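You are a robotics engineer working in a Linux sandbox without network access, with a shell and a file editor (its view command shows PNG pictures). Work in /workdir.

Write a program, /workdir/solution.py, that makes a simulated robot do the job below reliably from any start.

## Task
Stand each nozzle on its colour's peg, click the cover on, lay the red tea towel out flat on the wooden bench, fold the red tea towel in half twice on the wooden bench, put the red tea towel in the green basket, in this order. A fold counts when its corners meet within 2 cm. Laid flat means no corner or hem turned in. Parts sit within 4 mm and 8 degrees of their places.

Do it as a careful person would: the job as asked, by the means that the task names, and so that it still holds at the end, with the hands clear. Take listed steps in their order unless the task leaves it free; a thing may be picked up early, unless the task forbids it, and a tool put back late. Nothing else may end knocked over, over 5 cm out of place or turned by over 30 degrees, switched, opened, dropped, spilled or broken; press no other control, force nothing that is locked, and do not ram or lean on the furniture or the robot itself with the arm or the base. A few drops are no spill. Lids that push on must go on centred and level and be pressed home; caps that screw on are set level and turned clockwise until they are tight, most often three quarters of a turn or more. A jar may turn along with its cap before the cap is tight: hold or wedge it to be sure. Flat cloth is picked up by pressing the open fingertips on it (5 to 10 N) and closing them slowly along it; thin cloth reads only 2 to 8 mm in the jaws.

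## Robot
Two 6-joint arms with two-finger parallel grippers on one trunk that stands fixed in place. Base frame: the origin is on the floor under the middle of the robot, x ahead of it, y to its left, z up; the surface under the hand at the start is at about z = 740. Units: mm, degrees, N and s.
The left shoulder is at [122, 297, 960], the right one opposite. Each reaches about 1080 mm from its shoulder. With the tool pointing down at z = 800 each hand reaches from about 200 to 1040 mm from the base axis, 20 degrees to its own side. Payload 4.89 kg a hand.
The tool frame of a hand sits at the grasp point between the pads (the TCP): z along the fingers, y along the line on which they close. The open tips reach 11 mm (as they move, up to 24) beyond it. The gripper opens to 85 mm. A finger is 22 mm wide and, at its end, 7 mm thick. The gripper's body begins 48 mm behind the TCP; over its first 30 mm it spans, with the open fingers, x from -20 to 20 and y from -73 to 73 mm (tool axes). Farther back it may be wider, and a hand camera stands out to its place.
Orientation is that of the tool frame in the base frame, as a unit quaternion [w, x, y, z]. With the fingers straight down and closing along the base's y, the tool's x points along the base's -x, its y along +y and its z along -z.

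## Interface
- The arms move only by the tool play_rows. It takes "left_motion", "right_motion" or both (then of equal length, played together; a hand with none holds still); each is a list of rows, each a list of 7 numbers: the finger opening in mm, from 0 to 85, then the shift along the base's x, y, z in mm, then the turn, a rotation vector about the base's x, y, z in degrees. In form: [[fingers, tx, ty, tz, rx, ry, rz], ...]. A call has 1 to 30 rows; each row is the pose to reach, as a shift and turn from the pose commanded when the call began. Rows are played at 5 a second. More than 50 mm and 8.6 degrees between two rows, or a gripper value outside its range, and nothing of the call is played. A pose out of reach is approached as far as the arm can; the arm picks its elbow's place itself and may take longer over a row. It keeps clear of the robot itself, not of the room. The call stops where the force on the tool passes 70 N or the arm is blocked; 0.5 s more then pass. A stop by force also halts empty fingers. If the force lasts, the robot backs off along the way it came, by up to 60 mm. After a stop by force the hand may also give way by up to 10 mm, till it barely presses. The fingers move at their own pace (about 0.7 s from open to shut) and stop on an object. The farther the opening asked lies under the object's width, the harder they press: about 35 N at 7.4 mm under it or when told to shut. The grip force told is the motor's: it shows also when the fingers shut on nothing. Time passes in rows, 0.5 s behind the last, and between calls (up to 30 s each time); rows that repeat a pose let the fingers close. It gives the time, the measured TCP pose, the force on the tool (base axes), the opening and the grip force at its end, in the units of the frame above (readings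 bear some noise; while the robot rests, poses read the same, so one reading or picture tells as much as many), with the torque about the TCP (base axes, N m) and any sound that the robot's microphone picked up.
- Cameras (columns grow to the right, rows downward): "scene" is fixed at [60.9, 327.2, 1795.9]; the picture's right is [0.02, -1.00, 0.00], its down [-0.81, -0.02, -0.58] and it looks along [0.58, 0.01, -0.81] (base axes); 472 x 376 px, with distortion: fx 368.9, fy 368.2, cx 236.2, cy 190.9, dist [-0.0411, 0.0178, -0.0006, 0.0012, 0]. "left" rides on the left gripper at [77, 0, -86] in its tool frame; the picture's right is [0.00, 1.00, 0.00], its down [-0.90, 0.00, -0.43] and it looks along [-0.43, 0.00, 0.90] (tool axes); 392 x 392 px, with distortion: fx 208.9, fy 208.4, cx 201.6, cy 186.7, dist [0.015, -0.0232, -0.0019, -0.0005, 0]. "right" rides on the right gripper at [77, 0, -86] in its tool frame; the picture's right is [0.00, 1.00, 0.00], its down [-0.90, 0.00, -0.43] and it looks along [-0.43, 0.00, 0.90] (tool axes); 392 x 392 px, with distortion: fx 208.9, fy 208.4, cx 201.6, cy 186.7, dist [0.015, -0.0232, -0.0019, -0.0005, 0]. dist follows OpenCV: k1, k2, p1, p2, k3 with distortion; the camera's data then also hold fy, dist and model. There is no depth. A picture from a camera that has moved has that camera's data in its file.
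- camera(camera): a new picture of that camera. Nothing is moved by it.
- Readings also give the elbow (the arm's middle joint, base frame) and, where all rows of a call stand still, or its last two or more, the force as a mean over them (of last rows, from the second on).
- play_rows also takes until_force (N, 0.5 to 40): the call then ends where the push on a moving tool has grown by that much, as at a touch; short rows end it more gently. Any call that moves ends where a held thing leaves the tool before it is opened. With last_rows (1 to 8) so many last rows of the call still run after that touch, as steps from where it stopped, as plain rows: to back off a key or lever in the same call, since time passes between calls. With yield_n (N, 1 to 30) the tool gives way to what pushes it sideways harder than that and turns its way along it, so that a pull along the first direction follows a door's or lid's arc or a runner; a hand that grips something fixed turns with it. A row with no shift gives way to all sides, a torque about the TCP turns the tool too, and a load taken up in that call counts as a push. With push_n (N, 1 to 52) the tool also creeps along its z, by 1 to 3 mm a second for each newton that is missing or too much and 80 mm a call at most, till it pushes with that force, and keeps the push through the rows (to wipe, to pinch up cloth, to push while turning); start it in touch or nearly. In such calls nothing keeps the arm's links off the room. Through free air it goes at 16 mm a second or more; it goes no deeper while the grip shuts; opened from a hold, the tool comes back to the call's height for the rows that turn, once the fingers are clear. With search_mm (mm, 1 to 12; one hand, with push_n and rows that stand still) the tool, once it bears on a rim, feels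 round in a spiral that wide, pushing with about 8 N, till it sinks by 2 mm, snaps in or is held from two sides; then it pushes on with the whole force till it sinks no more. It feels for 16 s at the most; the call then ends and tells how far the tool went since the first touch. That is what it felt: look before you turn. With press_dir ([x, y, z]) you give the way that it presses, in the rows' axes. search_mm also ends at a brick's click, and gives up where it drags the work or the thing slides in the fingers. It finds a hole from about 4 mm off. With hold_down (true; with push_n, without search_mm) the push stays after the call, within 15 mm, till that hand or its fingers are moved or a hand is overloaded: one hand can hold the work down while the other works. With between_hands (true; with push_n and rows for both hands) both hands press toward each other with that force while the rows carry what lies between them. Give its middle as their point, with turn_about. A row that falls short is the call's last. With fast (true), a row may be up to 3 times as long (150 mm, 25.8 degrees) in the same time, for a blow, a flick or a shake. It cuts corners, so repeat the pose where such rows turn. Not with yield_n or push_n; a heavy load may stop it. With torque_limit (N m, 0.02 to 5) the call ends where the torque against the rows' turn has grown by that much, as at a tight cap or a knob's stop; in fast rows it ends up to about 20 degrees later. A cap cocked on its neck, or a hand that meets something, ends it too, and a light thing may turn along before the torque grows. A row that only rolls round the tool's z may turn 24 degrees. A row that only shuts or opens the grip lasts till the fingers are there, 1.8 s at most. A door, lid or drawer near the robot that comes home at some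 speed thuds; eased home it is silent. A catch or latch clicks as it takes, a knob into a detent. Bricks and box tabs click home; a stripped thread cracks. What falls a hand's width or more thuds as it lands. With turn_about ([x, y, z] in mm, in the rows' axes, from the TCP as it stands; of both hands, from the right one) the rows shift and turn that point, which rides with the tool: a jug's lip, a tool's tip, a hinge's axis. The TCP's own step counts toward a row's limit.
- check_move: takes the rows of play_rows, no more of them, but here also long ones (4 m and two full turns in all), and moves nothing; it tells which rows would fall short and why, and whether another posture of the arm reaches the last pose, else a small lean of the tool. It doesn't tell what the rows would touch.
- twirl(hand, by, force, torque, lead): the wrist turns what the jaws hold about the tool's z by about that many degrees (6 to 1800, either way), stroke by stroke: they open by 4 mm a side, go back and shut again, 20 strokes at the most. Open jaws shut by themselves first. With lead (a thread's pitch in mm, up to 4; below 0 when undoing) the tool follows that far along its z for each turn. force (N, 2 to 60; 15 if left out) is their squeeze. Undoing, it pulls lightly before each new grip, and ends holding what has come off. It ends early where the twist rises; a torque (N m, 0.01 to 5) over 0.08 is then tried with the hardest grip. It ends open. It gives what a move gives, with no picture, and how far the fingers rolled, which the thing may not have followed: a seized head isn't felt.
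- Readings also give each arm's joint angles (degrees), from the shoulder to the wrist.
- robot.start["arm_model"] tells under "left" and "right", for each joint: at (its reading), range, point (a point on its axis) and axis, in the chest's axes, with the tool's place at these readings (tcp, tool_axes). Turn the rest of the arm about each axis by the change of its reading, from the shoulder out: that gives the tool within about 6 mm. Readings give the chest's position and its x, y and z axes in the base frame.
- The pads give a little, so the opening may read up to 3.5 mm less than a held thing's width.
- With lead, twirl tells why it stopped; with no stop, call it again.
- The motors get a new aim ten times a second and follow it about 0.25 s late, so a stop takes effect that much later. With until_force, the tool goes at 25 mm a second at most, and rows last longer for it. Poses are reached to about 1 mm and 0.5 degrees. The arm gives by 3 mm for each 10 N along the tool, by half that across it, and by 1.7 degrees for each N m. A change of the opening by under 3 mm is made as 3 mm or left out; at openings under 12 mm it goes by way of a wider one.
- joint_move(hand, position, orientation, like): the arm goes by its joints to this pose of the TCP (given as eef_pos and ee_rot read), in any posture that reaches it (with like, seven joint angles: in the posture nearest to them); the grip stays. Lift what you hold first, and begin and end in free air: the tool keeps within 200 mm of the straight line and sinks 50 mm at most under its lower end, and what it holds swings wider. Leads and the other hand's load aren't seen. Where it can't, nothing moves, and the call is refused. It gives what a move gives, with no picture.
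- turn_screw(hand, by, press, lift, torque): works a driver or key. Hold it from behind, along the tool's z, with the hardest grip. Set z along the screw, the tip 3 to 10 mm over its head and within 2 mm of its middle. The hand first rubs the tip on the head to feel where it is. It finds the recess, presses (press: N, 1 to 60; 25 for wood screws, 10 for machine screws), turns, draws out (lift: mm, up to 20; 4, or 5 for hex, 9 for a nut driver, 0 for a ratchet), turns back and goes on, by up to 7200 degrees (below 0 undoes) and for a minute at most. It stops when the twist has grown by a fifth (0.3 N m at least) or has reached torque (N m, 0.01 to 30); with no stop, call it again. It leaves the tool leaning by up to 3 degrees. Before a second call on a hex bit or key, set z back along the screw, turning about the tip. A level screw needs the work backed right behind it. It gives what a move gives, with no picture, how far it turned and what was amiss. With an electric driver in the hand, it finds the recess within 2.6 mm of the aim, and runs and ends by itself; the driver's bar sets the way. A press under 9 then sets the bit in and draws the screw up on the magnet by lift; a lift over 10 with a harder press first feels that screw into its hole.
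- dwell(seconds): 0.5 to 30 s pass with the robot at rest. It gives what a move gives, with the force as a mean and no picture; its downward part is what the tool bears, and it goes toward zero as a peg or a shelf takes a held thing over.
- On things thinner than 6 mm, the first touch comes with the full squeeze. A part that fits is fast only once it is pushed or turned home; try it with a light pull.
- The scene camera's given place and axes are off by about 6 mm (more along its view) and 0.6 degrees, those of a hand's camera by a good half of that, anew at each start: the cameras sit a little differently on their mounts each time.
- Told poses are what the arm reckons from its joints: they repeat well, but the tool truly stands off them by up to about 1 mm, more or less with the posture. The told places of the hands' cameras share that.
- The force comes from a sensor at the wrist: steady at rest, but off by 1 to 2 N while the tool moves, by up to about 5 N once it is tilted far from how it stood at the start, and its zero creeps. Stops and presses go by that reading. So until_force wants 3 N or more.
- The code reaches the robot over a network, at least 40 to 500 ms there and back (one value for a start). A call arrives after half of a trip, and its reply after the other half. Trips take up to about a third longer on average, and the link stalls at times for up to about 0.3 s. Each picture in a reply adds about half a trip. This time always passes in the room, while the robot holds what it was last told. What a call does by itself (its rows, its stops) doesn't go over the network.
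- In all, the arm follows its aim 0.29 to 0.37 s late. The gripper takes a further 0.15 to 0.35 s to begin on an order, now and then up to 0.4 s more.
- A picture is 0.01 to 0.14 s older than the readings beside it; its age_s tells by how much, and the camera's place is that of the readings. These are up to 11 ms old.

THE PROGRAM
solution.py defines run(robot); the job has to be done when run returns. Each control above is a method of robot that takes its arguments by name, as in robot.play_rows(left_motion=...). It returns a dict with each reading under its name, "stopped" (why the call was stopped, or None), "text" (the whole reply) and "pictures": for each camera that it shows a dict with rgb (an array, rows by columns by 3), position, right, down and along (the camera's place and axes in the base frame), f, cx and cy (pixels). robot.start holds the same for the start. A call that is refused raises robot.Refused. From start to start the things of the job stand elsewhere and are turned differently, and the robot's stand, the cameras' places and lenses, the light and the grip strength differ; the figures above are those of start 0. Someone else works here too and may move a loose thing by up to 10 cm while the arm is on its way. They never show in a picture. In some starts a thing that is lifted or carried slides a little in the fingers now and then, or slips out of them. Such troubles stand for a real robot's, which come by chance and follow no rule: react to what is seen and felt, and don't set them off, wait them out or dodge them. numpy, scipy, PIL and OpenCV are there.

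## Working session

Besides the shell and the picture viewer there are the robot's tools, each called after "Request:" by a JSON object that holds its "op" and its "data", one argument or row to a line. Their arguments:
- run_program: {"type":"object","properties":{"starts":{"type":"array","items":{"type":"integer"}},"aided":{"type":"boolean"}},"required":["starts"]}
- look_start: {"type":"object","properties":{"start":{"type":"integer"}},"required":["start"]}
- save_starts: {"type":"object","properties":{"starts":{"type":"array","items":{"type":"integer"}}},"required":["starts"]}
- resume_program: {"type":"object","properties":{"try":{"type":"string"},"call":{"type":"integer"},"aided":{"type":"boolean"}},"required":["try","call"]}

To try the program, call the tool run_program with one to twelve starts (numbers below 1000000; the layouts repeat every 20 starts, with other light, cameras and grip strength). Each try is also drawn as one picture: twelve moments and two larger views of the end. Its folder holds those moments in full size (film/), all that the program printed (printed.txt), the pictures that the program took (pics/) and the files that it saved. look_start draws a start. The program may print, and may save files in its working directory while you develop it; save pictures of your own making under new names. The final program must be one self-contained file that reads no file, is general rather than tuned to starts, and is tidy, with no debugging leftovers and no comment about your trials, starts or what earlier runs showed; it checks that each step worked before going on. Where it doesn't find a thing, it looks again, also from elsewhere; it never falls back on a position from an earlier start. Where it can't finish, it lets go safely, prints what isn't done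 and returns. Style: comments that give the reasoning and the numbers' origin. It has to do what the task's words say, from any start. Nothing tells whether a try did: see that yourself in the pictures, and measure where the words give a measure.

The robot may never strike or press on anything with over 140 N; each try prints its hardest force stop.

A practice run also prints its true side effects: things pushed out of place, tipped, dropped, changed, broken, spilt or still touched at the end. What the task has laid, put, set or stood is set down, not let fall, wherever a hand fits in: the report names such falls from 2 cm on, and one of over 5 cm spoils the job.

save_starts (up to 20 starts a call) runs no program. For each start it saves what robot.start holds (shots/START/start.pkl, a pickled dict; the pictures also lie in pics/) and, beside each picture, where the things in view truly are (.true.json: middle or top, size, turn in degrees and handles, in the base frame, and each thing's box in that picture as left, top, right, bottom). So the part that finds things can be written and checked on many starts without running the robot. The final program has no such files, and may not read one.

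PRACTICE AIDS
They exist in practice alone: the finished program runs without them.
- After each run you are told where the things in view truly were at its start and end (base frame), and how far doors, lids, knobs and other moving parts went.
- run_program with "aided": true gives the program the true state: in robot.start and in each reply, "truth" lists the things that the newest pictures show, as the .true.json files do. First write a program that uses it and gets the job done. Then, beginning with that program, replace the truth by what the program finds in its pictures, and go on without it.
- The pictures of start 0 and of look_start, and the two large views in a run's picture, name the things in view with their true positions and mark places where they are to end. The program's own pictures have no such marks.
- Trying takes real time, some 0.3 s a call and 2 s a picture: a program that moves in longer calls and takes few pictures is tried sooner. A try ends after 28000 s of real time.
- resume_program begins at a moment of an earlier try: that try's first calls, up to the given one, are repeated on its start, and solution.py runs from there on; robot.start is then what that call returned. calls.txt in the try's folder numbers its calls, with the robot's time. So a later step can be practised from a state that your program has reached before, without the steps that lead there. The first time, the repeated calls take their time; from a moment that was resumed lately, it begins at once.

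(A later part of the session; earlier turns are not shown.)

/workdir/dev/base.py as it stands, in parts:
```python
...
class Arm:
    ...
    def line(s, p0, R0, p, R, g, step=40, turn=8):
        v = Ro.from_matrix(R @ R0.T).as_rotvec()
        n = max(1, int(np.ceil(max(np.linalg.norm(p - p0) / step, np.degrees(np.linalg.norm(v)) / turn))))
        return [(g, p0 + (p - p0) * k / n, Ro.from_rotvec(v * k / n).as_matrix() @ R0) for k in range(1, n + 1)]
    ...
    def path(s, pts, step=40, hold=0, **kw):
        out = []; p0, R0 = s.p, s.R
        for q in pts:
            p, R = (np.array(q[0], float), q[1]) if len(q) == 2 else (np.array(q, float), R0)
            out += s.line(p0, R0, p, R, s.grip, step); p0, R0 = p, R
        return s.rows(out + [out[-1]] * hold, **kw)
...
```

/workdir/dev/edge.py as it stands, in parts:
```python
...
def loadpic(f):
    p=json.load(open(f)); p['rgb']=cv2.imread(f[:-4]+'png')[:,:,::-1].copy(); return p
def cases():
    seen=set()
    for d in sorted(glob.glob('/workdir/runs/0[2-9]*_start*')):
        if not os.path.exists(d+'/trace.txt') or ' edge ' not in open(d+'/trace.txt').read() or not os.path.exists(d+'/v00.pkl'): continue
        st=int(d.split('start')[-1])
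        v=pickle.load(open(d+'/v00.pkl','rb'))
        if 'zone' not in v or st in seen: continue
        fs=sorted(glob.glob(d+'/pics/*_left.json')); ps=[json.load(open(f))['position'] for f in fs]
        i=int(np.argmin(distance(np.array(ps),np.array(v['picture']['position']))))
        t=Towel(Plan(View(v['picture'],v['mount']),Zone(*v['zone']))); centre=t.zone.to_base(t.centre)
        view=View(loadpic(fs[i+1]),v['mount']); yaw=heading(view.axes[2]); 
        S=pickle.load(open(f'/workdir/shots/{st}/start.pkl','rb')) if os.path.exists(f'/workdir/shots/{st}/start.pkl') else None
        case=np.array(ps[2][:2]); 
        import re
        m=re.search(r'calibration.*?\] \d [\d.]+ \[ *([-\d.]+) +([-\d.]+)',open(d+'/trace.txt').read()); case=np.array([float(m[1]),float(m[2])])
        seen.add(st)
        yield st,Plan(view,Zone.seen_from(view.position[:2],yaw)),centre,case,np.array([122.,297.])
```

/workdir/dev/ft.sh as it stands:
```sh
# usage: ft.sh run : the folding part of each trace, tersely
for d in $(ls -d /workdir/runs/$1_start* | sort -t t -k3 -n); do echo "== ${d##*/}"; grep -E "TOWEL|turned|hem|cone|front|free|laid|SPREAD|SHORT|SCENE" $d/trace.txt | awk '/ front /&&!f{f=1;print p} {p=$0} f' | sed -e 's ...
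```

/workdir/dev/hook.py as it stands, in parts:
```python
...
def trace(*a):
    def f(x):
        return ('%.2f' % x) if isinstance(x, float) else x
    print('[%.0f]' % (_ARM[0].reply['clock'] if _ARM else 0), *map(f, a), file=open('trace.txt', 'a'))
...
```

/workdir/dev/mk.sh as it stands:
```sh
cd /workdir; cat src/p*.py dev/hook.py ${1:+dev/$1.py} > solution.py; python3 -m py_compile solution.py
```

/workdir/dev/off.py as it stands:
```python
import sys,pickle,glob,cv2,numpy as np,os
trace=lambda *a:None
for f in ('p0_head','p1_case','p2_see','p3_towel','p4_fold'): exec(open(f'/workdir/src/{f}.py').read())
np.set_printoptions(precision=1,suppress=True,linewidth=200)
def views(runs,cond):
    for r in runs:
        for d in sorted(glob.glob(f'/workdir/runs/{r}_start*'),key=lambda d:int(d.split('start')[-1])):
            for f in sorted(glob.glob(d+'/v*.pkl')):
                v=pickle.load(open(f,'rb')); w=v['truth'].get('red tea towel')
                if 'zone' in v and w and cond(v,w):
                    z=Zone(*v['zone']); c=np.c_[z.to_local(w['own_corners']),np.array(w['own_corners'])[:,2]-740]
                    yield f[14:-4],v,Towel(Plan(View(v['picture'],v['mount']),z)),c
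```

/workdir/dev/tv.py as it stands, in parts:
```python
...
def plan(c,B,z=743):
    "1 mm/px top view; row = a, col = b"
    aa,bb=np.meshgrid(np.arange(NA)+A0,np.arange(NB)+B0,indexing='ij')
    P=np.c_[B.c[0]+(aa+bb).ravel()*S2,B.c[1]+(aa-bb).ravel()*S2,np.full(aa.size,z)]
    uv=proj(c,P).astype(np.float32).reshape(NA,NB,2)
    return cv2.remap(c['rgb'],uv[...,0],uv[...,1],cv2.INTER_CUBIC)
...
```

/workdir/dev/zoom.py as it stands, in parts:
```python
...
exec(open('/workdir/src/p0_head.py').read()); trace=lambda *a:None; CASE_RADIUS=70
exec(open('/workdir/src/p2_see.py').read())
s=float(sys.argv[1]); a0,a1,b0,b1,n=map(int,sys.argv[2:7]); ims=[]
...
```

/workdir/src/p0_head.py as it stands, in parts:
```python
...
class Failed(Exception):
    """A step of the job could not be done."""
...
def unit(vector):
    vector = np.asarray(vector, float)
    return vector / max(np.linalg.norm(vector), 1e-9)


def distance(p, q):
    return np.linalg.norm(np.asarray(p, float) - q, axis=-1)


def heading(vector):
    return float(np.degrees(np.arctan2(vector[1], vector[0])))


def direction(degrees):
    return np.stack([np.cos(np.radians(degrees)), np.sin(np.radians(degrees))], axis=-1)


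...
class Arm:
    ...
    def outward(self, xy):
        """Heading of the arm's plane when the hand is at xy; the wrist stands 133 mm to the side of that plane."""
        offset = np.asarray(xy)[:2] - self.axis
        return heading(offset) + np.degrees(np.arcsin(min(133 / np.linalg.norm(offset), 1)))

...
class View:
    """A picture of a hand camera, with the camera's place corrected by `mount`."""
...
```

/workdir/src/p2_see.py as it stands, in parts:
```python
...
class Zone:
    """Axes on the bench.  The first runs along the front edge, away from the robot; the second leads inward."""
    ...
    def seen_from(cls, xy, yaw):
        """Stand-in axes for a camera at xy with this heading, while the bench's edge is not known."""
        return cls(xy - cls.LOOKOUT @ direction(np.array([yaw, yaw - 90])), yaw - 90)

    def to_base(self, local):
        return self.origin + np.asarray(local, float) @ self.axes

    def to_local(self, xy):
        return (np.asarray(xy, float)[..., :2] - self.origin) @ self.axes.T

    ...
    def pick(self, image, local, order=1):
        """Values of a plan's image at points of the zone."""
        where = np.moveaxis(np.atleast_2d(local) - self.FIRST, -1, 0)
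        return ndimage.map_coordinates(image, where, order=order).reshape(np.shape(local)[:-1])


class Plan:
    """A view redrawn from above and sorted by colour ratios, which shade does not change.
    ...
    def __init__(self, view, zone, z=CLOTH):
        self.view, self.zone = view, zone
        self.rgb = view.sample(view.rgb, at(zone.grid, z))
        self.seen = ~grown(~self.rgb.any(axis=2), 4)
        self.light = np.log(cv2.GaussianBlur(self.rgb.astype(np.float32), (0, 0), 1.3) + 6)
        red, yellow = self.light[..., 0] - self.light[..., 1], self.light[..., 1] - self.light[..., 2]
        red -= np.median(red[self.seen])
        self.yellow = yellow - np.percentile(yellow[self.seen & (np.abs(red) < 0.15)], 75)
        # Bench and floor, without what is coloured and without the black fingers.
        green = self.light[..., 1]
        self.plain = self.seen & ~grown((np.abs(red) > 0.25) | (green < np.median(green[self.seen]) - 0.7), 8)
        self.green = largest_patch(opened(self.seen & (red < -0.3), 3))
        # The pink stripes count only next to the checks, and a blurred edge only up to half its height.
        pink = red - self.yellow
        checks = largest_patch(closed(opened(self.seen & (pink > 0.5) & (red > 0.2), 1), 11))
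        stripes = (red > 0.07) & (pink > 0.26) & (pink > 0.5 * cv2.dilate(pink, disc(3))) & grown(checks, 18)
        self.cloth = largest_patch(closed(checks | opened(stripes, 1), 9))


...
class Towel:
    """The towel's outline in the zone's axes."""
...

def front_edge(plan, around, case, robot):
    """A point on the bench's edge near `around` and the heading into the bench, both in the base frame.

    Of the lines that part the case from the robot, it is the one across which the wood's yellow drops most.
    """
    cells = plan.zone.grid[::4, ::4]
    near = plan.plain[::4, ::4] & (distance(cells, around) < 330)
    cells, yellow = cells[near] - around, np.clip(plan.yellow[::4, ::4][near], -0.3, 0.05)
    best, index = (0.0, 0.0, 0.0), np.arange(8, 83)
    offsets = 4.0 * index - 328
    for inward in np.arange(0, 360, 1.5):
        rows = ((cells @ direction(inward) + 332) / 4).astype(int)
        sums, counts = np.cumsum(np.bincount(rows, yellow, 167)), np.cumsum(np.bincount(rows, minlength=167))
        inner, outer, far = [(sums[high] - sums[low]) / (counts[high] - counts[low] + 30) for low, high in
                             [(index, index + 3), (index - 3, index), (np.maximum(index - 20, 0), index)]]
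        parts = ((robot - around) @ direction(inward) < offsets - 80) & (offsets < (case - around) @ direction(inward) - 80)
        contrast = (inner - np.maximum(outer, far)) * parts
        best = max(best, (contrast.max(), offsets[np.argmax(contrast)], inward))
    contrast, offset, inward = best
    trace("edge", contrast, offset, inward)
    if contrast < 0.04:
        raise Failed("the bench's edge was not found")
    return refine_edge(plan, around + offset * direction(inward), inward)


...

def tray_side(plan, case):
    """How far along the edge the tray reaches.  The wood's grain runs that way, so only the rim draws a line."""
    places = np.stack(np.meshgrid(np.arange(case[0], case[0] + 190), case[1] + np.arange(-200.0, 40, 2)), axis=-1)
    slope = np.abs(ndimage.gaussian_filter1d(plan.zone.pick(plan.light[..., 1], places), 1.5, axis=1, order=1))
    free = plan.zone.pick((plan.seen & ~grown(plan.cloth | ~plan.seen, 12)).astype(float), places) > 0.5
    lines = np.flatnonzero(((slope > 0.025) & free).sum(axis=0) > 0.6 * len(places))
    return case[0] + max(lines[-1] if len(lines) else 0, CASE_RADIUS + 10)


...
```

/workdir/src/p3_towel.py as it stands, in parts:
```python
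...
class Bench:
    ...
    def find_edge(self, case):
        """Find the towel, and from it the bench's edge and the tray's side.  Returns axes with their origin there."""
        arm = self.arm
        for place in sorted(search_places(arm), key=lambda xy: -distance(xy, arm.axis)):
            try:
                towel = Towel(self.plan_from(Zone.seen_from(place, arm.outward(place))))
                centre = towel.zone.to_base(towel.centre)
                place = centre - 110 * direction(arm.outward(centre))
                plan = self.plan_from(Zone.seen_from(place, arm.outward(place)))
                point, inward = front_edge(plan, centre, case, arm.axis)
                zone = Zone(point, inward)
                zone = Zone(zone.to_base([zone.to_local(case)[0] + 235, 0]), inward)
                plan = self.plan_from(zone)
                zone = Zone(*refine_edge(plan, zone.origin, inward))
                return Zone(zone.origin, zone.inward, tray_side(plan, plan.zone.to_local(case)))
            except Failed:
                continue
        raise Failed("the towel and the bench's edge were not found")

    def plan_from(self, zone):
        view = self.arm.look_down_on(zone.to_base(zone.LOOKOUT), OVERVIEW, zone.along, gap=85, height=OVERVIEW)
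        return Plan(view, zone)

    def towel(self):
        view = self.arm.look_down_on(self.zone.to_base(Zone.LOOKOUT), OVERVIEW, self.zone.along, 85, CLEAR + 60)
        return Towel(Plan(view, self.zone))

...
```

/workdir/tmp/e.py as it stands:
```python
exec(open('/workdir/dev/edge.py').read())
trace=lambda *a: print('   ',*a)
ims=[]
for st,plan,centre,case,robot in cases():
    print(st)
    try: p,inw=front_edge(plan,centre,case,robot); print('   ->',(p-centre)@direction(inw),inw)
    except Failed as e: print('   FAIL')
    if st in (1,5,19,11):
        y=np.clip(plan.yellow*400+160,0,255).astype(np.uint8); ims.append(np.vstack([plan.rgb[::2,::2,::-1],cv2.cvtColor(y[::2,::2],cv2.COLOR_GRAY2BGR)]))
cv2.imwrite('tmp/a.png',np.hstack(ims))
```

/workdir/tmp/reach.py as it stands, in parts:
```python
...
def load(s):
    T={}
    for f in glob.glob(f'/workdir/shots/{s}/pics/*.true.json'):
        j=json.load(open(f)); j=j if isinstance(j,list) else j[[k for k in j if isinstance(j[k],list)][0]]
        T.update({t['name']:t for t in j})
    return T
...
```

View /workdir/tmp/a.png

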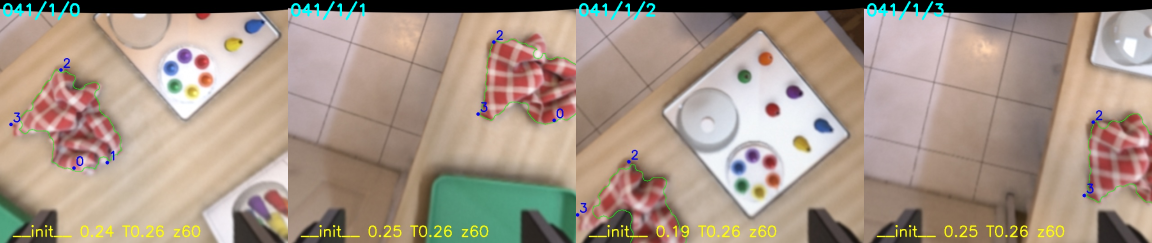

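```bash
cd /workdir; sed -i "s/if 'zone' not in v or st in seen: continue/if 'zone' not in v or st in seen or np.ndim(v['zone'][1]): continue/" dev/edge.py; python3 tmp/e.py | tr '\n' ' ' | sed 's/ \([0-9]*\)     edge/\n\1 edge/g'
```

```text
11     edge 0.11904082667092014 -184.0 315.0    -> -183.45917109265375 315.55649965232556
16 edge 0.11257420145329172 -212.0 315.0    -> -210.2121050894291 315.45527938698484
19 edge 0.12242183737713602 -196.0 315.0    -> -197.6027164858453 315.0716157813667
2 edge 0.06078502849872833 -204.0 321.0    -> -197.17843193156907 315.06421168532313
3 edge 0.07679777075454661 -200.0 315.0    -> -198.61721203092526 315.73577927309805
4 edge 0.12376326006251759 -196.0 315.0    -> -196.98680685782267 315.044934333554
5 edge 0.11954794732375255 -200.0 315.0    -> -199.75990432123353 314.94321356178
6 edge 0.08465276090272914 -200.0 315.0    -> -199.7009509392821 315.1673472931829
0 edge 0.06829116809242151 -200.0 315.0    -> -199.54540130483082 314.79140003178196
1 edge 0.05169531498724171 -296.0 313.5    FAIL
13 edge 0.12538362170244038 -232.0 316.5    -> -231.89472467148983 315.13525186408623
9 edge 0.09521521412207522 -200.0 315.0    -> -198.5780571203792 315.3385913647569 
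```

View /workdir/tmp/a.png

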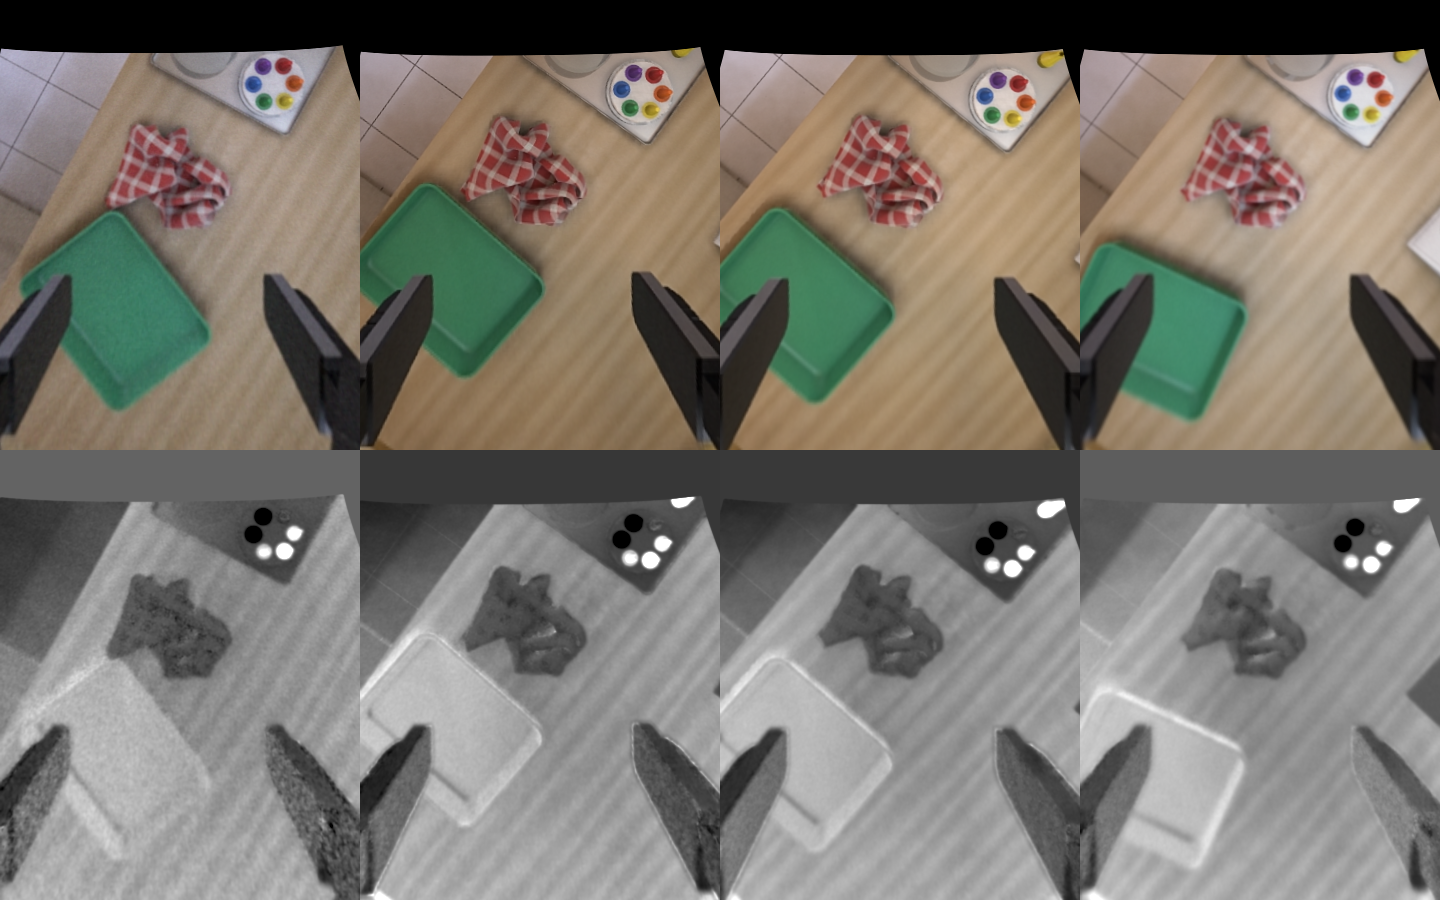

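```bash
cd /workdir; cat > tmp/e.py <<'E'
exec(open('/workdir/dev/edge.py').read())
def slopes(plan):
    light = cv2.GaussianBlur(plan.light, (0, 0), 2.0)
    return np.stack(np.gradient(light, axis=(0, 1)), axis=-1) @ plan.zone.axes
def fe(plans, around, case, robot):
    zone = plans[0].zone
    near = plans[0].plain & plans[1].plain & (distance(zone.grid, around) < 330)
    near[1::2] = near[:, 1::2] = False
    cells, (first, second) = zone.grid[near] - around, [slopes(plan)[near] for plan in plans]
    best, offsets = (0.0, 0.0, 0.0), np.arange(-330.0, 331, 2); allb=[]
    for inward in np.arange(0, 360, 1.0):
        way = direction(inward)
        if (case-robot)@way<160: continue
        shared = np.sqrt(np.clip((first @ way * (second @ way)).sum(axis=1), 0, 0.02 ** 2))
        rows = np.round((cells @ way + 330) / 2).astype(int)
        parts = ((robot - around) @ way < offsets - 80) & (offsets < (case - around) @ way - 80)
        score = np.bincount(rows, shared, 331) / (np.bincount(rows, minlength=331) + 40) * parts
        best = max(best, (score.max(), offsets[np.argmax(score)], inward)); allb.append((inward,score))
    second=max((s*((abs(offsets-best[1])>25)|(abs(i-best[2])>12))).max() for i,s in allb)
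    return best,second
def ref(plan, point, inward, mode):
    stations, steps = np.arange(-200.0, 201, 5), np.arange(-14.0, 14.1, 0.5)
    for _ in range(2):
        across, along = direction(inward), direction(inward + 90)
        places = plan.zone.to_local(point + steps[None, :, None] * across + stations[:, None, None] * along)
        rise = np.stack([ndimage.gaussian_filter(plan.zone.pick(plan.light[...,k], places), (1, 3), order=(0, 1)) for k in range(3)],-1)
        if mode==0: rise=rise[...,1]-rise[...,2]
        elif mode==1: rise=np.linalg.norm(rise,axis=2)
        else: rise=np.hypot(rise[...,1]-rise[...,2],0.4*rise[...,1])
        free = plan.zone.pick(plan.plain.astype(float), places).min(axis=1) > 0.5
        good = free & (rise.max(axis=1) > 0.004)
        if good.sum() < 20: return np.array([np.nan]*2),np.nan
        found = steps[rise.argmax(axis=1)][good]
        shift, slope = least_squares(lambda line: line[0] + line[1] * stations[good] - found, [0, 0], loss="cauchy").x
        point, inward = point + shift * across, inward - np.degrees(np.arctan(slope))
    return point, inward
seen=set()
for d in sorted(glob.glob('/workdir/runs/0[3-4]*_start*')):
    if not os.path.exists(d+'/trace.txt') or ' edge ' not in open(d+'/trace.txt').read() or not os.path.exists(d+'/v00.pkl'): continue
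    st=int(d.split('start')[-1]); v=pickle.load(open(d+'/v00.pkl','rb'))
    if st in seen: continue
    seen.add(st)
    import re
    m=re.search(r'calibration.*?\] \d [\d.]+ \[ *([-\d.]+) +([-\d.]+)',open(d+'/trace.txt').read()); case=np.array([float(m[1]),float(m[2])])
    fs=sorted(glob.glob(d+'/pics/*_left.json')); ps=[json.load(open(f))['position'] for f in fs]
    i=int(np.argmin(distance(np.array(ps),np.array(v['picture']['position']))))
    t=Towel(Plan(View(v['picture'],v['mount']),Zone(*v['zone']))); centre=t.zone.to_base(t.centre)
    vs=[View(loadpic(fs[k]),v['mount']) for k in (i,i+1,i+2)]
    zone=Zone.seen_from(vs[1].position[:2],heading(vs[1].axes[2])); plans=[Plan(w,zone) for w in vs]
    be=None
    for f in glob.glob(f'/workdir/shots/{st}/pics/*.true.json'):
        j=json.load(open(f)); j=j if isinstance(j,list) else j.get('things',j)
        for q in j:
            if q['name']=='wooden bench': be=q
    edge=np.array(be['top'][:2])@direction(-45.)-min(be['size'][:2])/2
    b,s=fe(plans[:2],centre,case,np.array([122.,297.]))
    p0=centre+(edge-centre@direction(-45.))*direction(-45.)
    print(st,'%.4f %.4f'%(b[0],s),b[1:],'true %.0f'%(edge-centre@direction(-45.)),'base %.0f'%((vs[0].position-vs[1].position)[:2]@direction(-45.)), end=' | ')
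    for k in (1,2):
      for mode in (0,1,2):
        p,inw=ref(plans[k],p0,-45.,mode); print('%.1f/%.1f'%(p@direction(-45.)-edge,inw+45),end=' ')
      print('|',end='')
    print()
E
python3 tmp/e.py 2>&1 | sed 's/np.float64//g'
```

```text
1 0.0143 0.0088 ((-194.0), (314.0)) true -192 base 80 | -3.7/0.8 -2.5/0.2 -2.9/0.2 |-3.3/0.7 -2.3/0.1 -2.5/0.3 |
11 0.0131 0.0104 ((-182.0), (314.0)) true -182 base 124 | -2.0/0.6 -2.1/0.5 -2.0/0.5 |-1.2/0.6 -1.5/0.5 -1.3/0.6 |
2 0.0102 0.0090 ((-168.0), (320.0)) true -193 base 9 | -3.3/0.1 -3.6/0.0 -3.3/0.1 |-3.2/0.2 -3.5/0.1 -3.3/0.2 |
3 0.0094 0.0080 ((-68.0), (314.0)) true -196 base 165 | -2.8/0.7 -2.2/0.1 -2.4/0.3 |-2.8/0.6 -2.6/0.2 -2.4/0.4 |
5 0.0156 0.0106 ((-200.0), (314.0)) true -196 base 79 | -4.2/-0.0 -4.3/-0.2 -4.2/-0.1 |-4.0/0.0 -4.3/-0.1 -4.1/-0.0 |
0 0.0081 0.0076 ((-66.0), (314.0)) true -196 base 167 | -3.7/-0.2 -2.9/-0.7 -3.2/-0.6 |-4.0/-0.1 -3.3/-0.7 -3.2/-0.5 |
13 0.0097 0.0082 ((-126.0), (336.0)) true -226 base 177 | -5.7/0.1 -6.0/0.1 -5.7/0.1 |-5.5/0.1 -5.6/0.1 -5.5/0.1 |
19 0.0158 0.0111 ((-198.0), (315.0)) true -194 base 78 | -3.6/0.1 -3.6/-0.1 -3.6/0.0 |-2.3/0.0 -2.7/-0.0 -2.4/-0.0 |
9 0.0084 0.0083 ((-76.0), (317.0)) true -194 base 166 | -4.4/0.3 -4.5/0.1 -4.3/0.2 |-3.8/0.1 -4.1/0.0 -3.8/0.1 |
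16 0.0094 0.0077 ((-98.0), (334.0)) true -204 base 153 | -5.6/0.4 -5.8/0.2 -5.6/0.3 |-4.2/0.5 -4.3/0.2 -4.1/0.4 |
```

```bash
cd /workdir; python3 - <<'E'
s=open('tmp/e.py').read()
s=s.replace("np.sqrt(np.clip((first @ way * (second @ way)).sum(axis=1), 0, 0.02 ** 2))","np.minimum((first @ way * (second @ way)).sum(axis=1), 0.03 ** 2)*1e3")
s=s.replace("fe(plans[:2]","fe(plans[1:]").replace("(vs[0].position-vs[1].position)","(vs[2].position-vs[1].position)")
s=s.replace("    for k in (1,2):","    print(be['yaw'],be['size'],be['top']);continue\n    for k in (1,2):")
open('tmp/e.py','w').write(s)
E
python3 tmp/e.py 2>&1 | sed 's/np.float64//g'; grep -h BASKET runs/041_start*/trace.txt | cut -c1-150 | head -12
```

```text
1 0.4932 0.1774 ((-194.0), (315.0)) true -192 base 86 | -135.0 [1190.0, 790.0] [960.0, 256.0, 740.0]
11 0.5888 0.4652 ((-184.0), (315.0)) true -182 base 84 | -135.0 [1190.0, 790.0] [996.0, 362.0, 740.0]
2 0.2007 0.1763 ((-92.0), (333.0)) true -193 base 54 | -135.0 [1190.0, 790.0] [890.0, 468.0, 740.0]
3 0.5428 0.1622 ((-198.0), (315.0)) true -196 base 74 | -135.0 [1190.0, 790.0] [890.0, 327.0, 740.0]
5 0.6439 0.2569 ((-200.0), (315.0)) true -196 base 82 | -135.0 [1190.0, 790.0] [925.0, 221.0, 740.0]
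0 0.5124 0.2118 ((-198.0), (314.0)) true -196 base 69 | -135.0 [1190.0, 790.0] [890.0, 327.0, 740.0]
13 0.5401 0.1844 ((-232.0), (316.0)) true -226 base 33 | -135.0 [1190.0, 790.0] [925.0, 433.0, 740.0]
19 0.5851 0.2592 ((-198.0), (315.0)) true -194 base 83 | -135.0 [1190.0, 790.0] [960.0, 256.0, 740.0]
9 0.5423 0.2721 ((-198.0), (315.0)) true -194 base 73 | -135.0 [1190.0, 790.0] [890.0, 327.0, 740.0]
16 0.5746 0.4043 ((-210.0), (315.0)) true -204 base 57 | -135.0 [1190.0, 790.0] [960.0, 397.0, 740.0]
[35] BASKET [342.  216.9] [244.3 310.3] [2.2 2.9] -0.65 zone [ -31.1 -397.5] -45.30 -150.00
[46] BASKET [353.5 217.7] [245.5 310.9] [2.4 2.3] -0.87 zone [ -31.1 -397.5] -45.30 -150.00
[251] BASKET [326.7 217.8] [243.3 310. ] [1.6 2.4] -0.75 zone [  -5.1 -397.4] -45.30 -176.00
[263] BASKET [316.4 217.8] [243.5 310.1] [1.9 3.1] -0.61 zone [  -5.1 -397.4] -45.30 -176.00
[265] BASKET [316.8 217.2] [243.1 310. ] [2.3 2.5] -0.48 zone [  -5.1 -397.4] -45.30 -176.00
[327] BASKET [316.8 217.5] [243.2 310.1] [2.3 2.7] -0.53 zone [  -5.1 -397.4] -45.30 -176.00
[29] BASKET [278.7 216.8] [241.7 308.6] [1.6 1.3] -0.37 zone [ -34.8 -396.3] -44.37 -147.00
[41] BASKET [349.9 216.8] [247. 309.] [2.1 1.9] -0.04 zone [ -34.8 -396.3] -44.37 -147.00
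[329] BASKET [321.2 217.1] [244.9 309.2] [2.4 2.2] -0.17 zone [  -5.8 -396.6] -44.37 -176.00
[339] BASKET [248.6 217.1] [240.8 309. ] [1.2 2.2] -0.04 zone [  -5.8 -396.6] -44.37 -176.00
[341] BASKET [248.8 217.2] [240.7 308.8] [1.4 2.4] -0.06 zone [  -5.8 -396.6] -44.37 -176.00
[34] BASKET [345.8 203. ] [249.6 309.8] [ 2.2 -1.6] 0.38 zone [ -33.  -400.3] -44.87 -148.00
```

```bash
cd /workdir; python3 - <<'E'
s=open('src/p2_see.py').read()
a=s.index('def front_edge'); b=s.index('def tray_side')
s=s[:a]+'''def front_edge(plans, around, case, robot):
    """A point on the bench's edge near `around` and the heading into the bench, both in the base frame.

    Of the lines that part the case from the robot, it is the strongest one that two plans show in the same place.
    Joints and shadows on the floor lie lower, so they shift from one plan to the other.
    """
    zone = plans[0].zone
    near = plans[0].plain & plans[1].plain & (distance(zone.grid, around) < 330)
    near[1::2] = near[:, 1::2] = False
    first, second = [np.stack(np.gradient(cv2.GaussianBlur(plan.light, (0, 0), 2), axis=(0, 1)), axis=-1)[near] @ zone.axes
                     for plan in plans]
    cells, offsets, best = zone.grid[near] - around, np.arange(-330.0, 331, 2), (0.0, 0.0, 0.0)
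    for inward in range(360):
        way = direction(inward)
        parts = ((robot - around) @ way < offsets - 80) & (offsets < (case - around) @ way - 80)
        if parts.any():
            # The edge changes the log of the light by 0.02 to 0.05 a millimetre, the grain by a tenth of that.
            shared = np.minimum((first @ way * (second @ way)).sum(axis=1) / 0.03 ** 2, 1)
            rows = np.round((cells @ way + 330) / 2).astype(int)
            score = parts * np.bincount(rows, shared, 331) / (np.bincount(rows, minlength=331) + 40)
            best = max(best, (score.max(), offsets[np.argmax(score)], inward))
    score, offset, inward = best
    trace("edge", score, offset, inward)
    if score < 0.15:
        raise Failed("the bench's edge was not found")
    return refine_edge(plans[0], around + offset * direction(inward), inward)


def refine_edge(plan, point, inward):
    """Fit a rough edge to the steepest change of colour, station by station."""
    stations, steps = np.arange(-200.0, 201, 5), np.arange(-14.0, 14.1, 0.5)
    for _ in range(2):
        across, along = direction(inward), direction(inward + 90)
        places = plan.zone.to_local(point + steps[None, :, None] * across + stations[:, None, None] * along)
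        change = np.linalg.norm([ndimage.gaussian_filter(plan.zone.pick(channel, places), (1, 3), order=(0, 1))
                                 for channel in np.moveaxis(plan.light, -1, 0)], axis=0)
        free = plan.zone.pick(plan.plain.astype(float), places).min(axis=1) > 0.5
        good = free & (change.max(axis=1) > 0.005)
        if good.sum() < 20:
            raise Failed("the bench's edge was not found")
        found = steps[change.argmax(axis=1)][good]
        shift, slope = least_squares(lambda line: line[0] + line[1] * stations[good] - found, [0, 0], loss="cauchy").x
        point, inward = point + shift * across, inward - np.degrees(np.arctan(slope))
    return point, inward


'''+s[b:]
s=s.replace("self.yellow = yellow - np.percentile(yellow[self.seen & (np.abs(red) < 0.15)], 75)","yellow -= np.percentile(yellow[self.seen & (np.abs(red) < 0.15)], 75)").replace("pink = red - self.yellow","pink = red - yellow")
open('src/p2_see.py','w').write(s)
s=open('src/p3_towel.py').read()
old=s[s.index("                place = centre - 110"):s.index("                zone = Zone(point, inward)")]
s=s.replace(old,'''                # The edge lies somewhere between the robot and the towel.
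                zones = [Zone.seen_from(centre - back * unit(centre - arm.axis), arm.outward(centre)) for back in (170, 260)]
                plans = [Plan(self.plan_from(zone).view, zones[0]) for zone in zones]
                point, inward = front_edge(plans, centre, case, arm.axis)
''')
open('src/p3_towel.py','w').write(s)
E
sed -i 's/SPREAD|SHORT|SCENE"/SPREAD|SHORT|SCENE|REL"/' dev/ft.sh; sh dev/mk.sh t2
```

```text
(no output)
```

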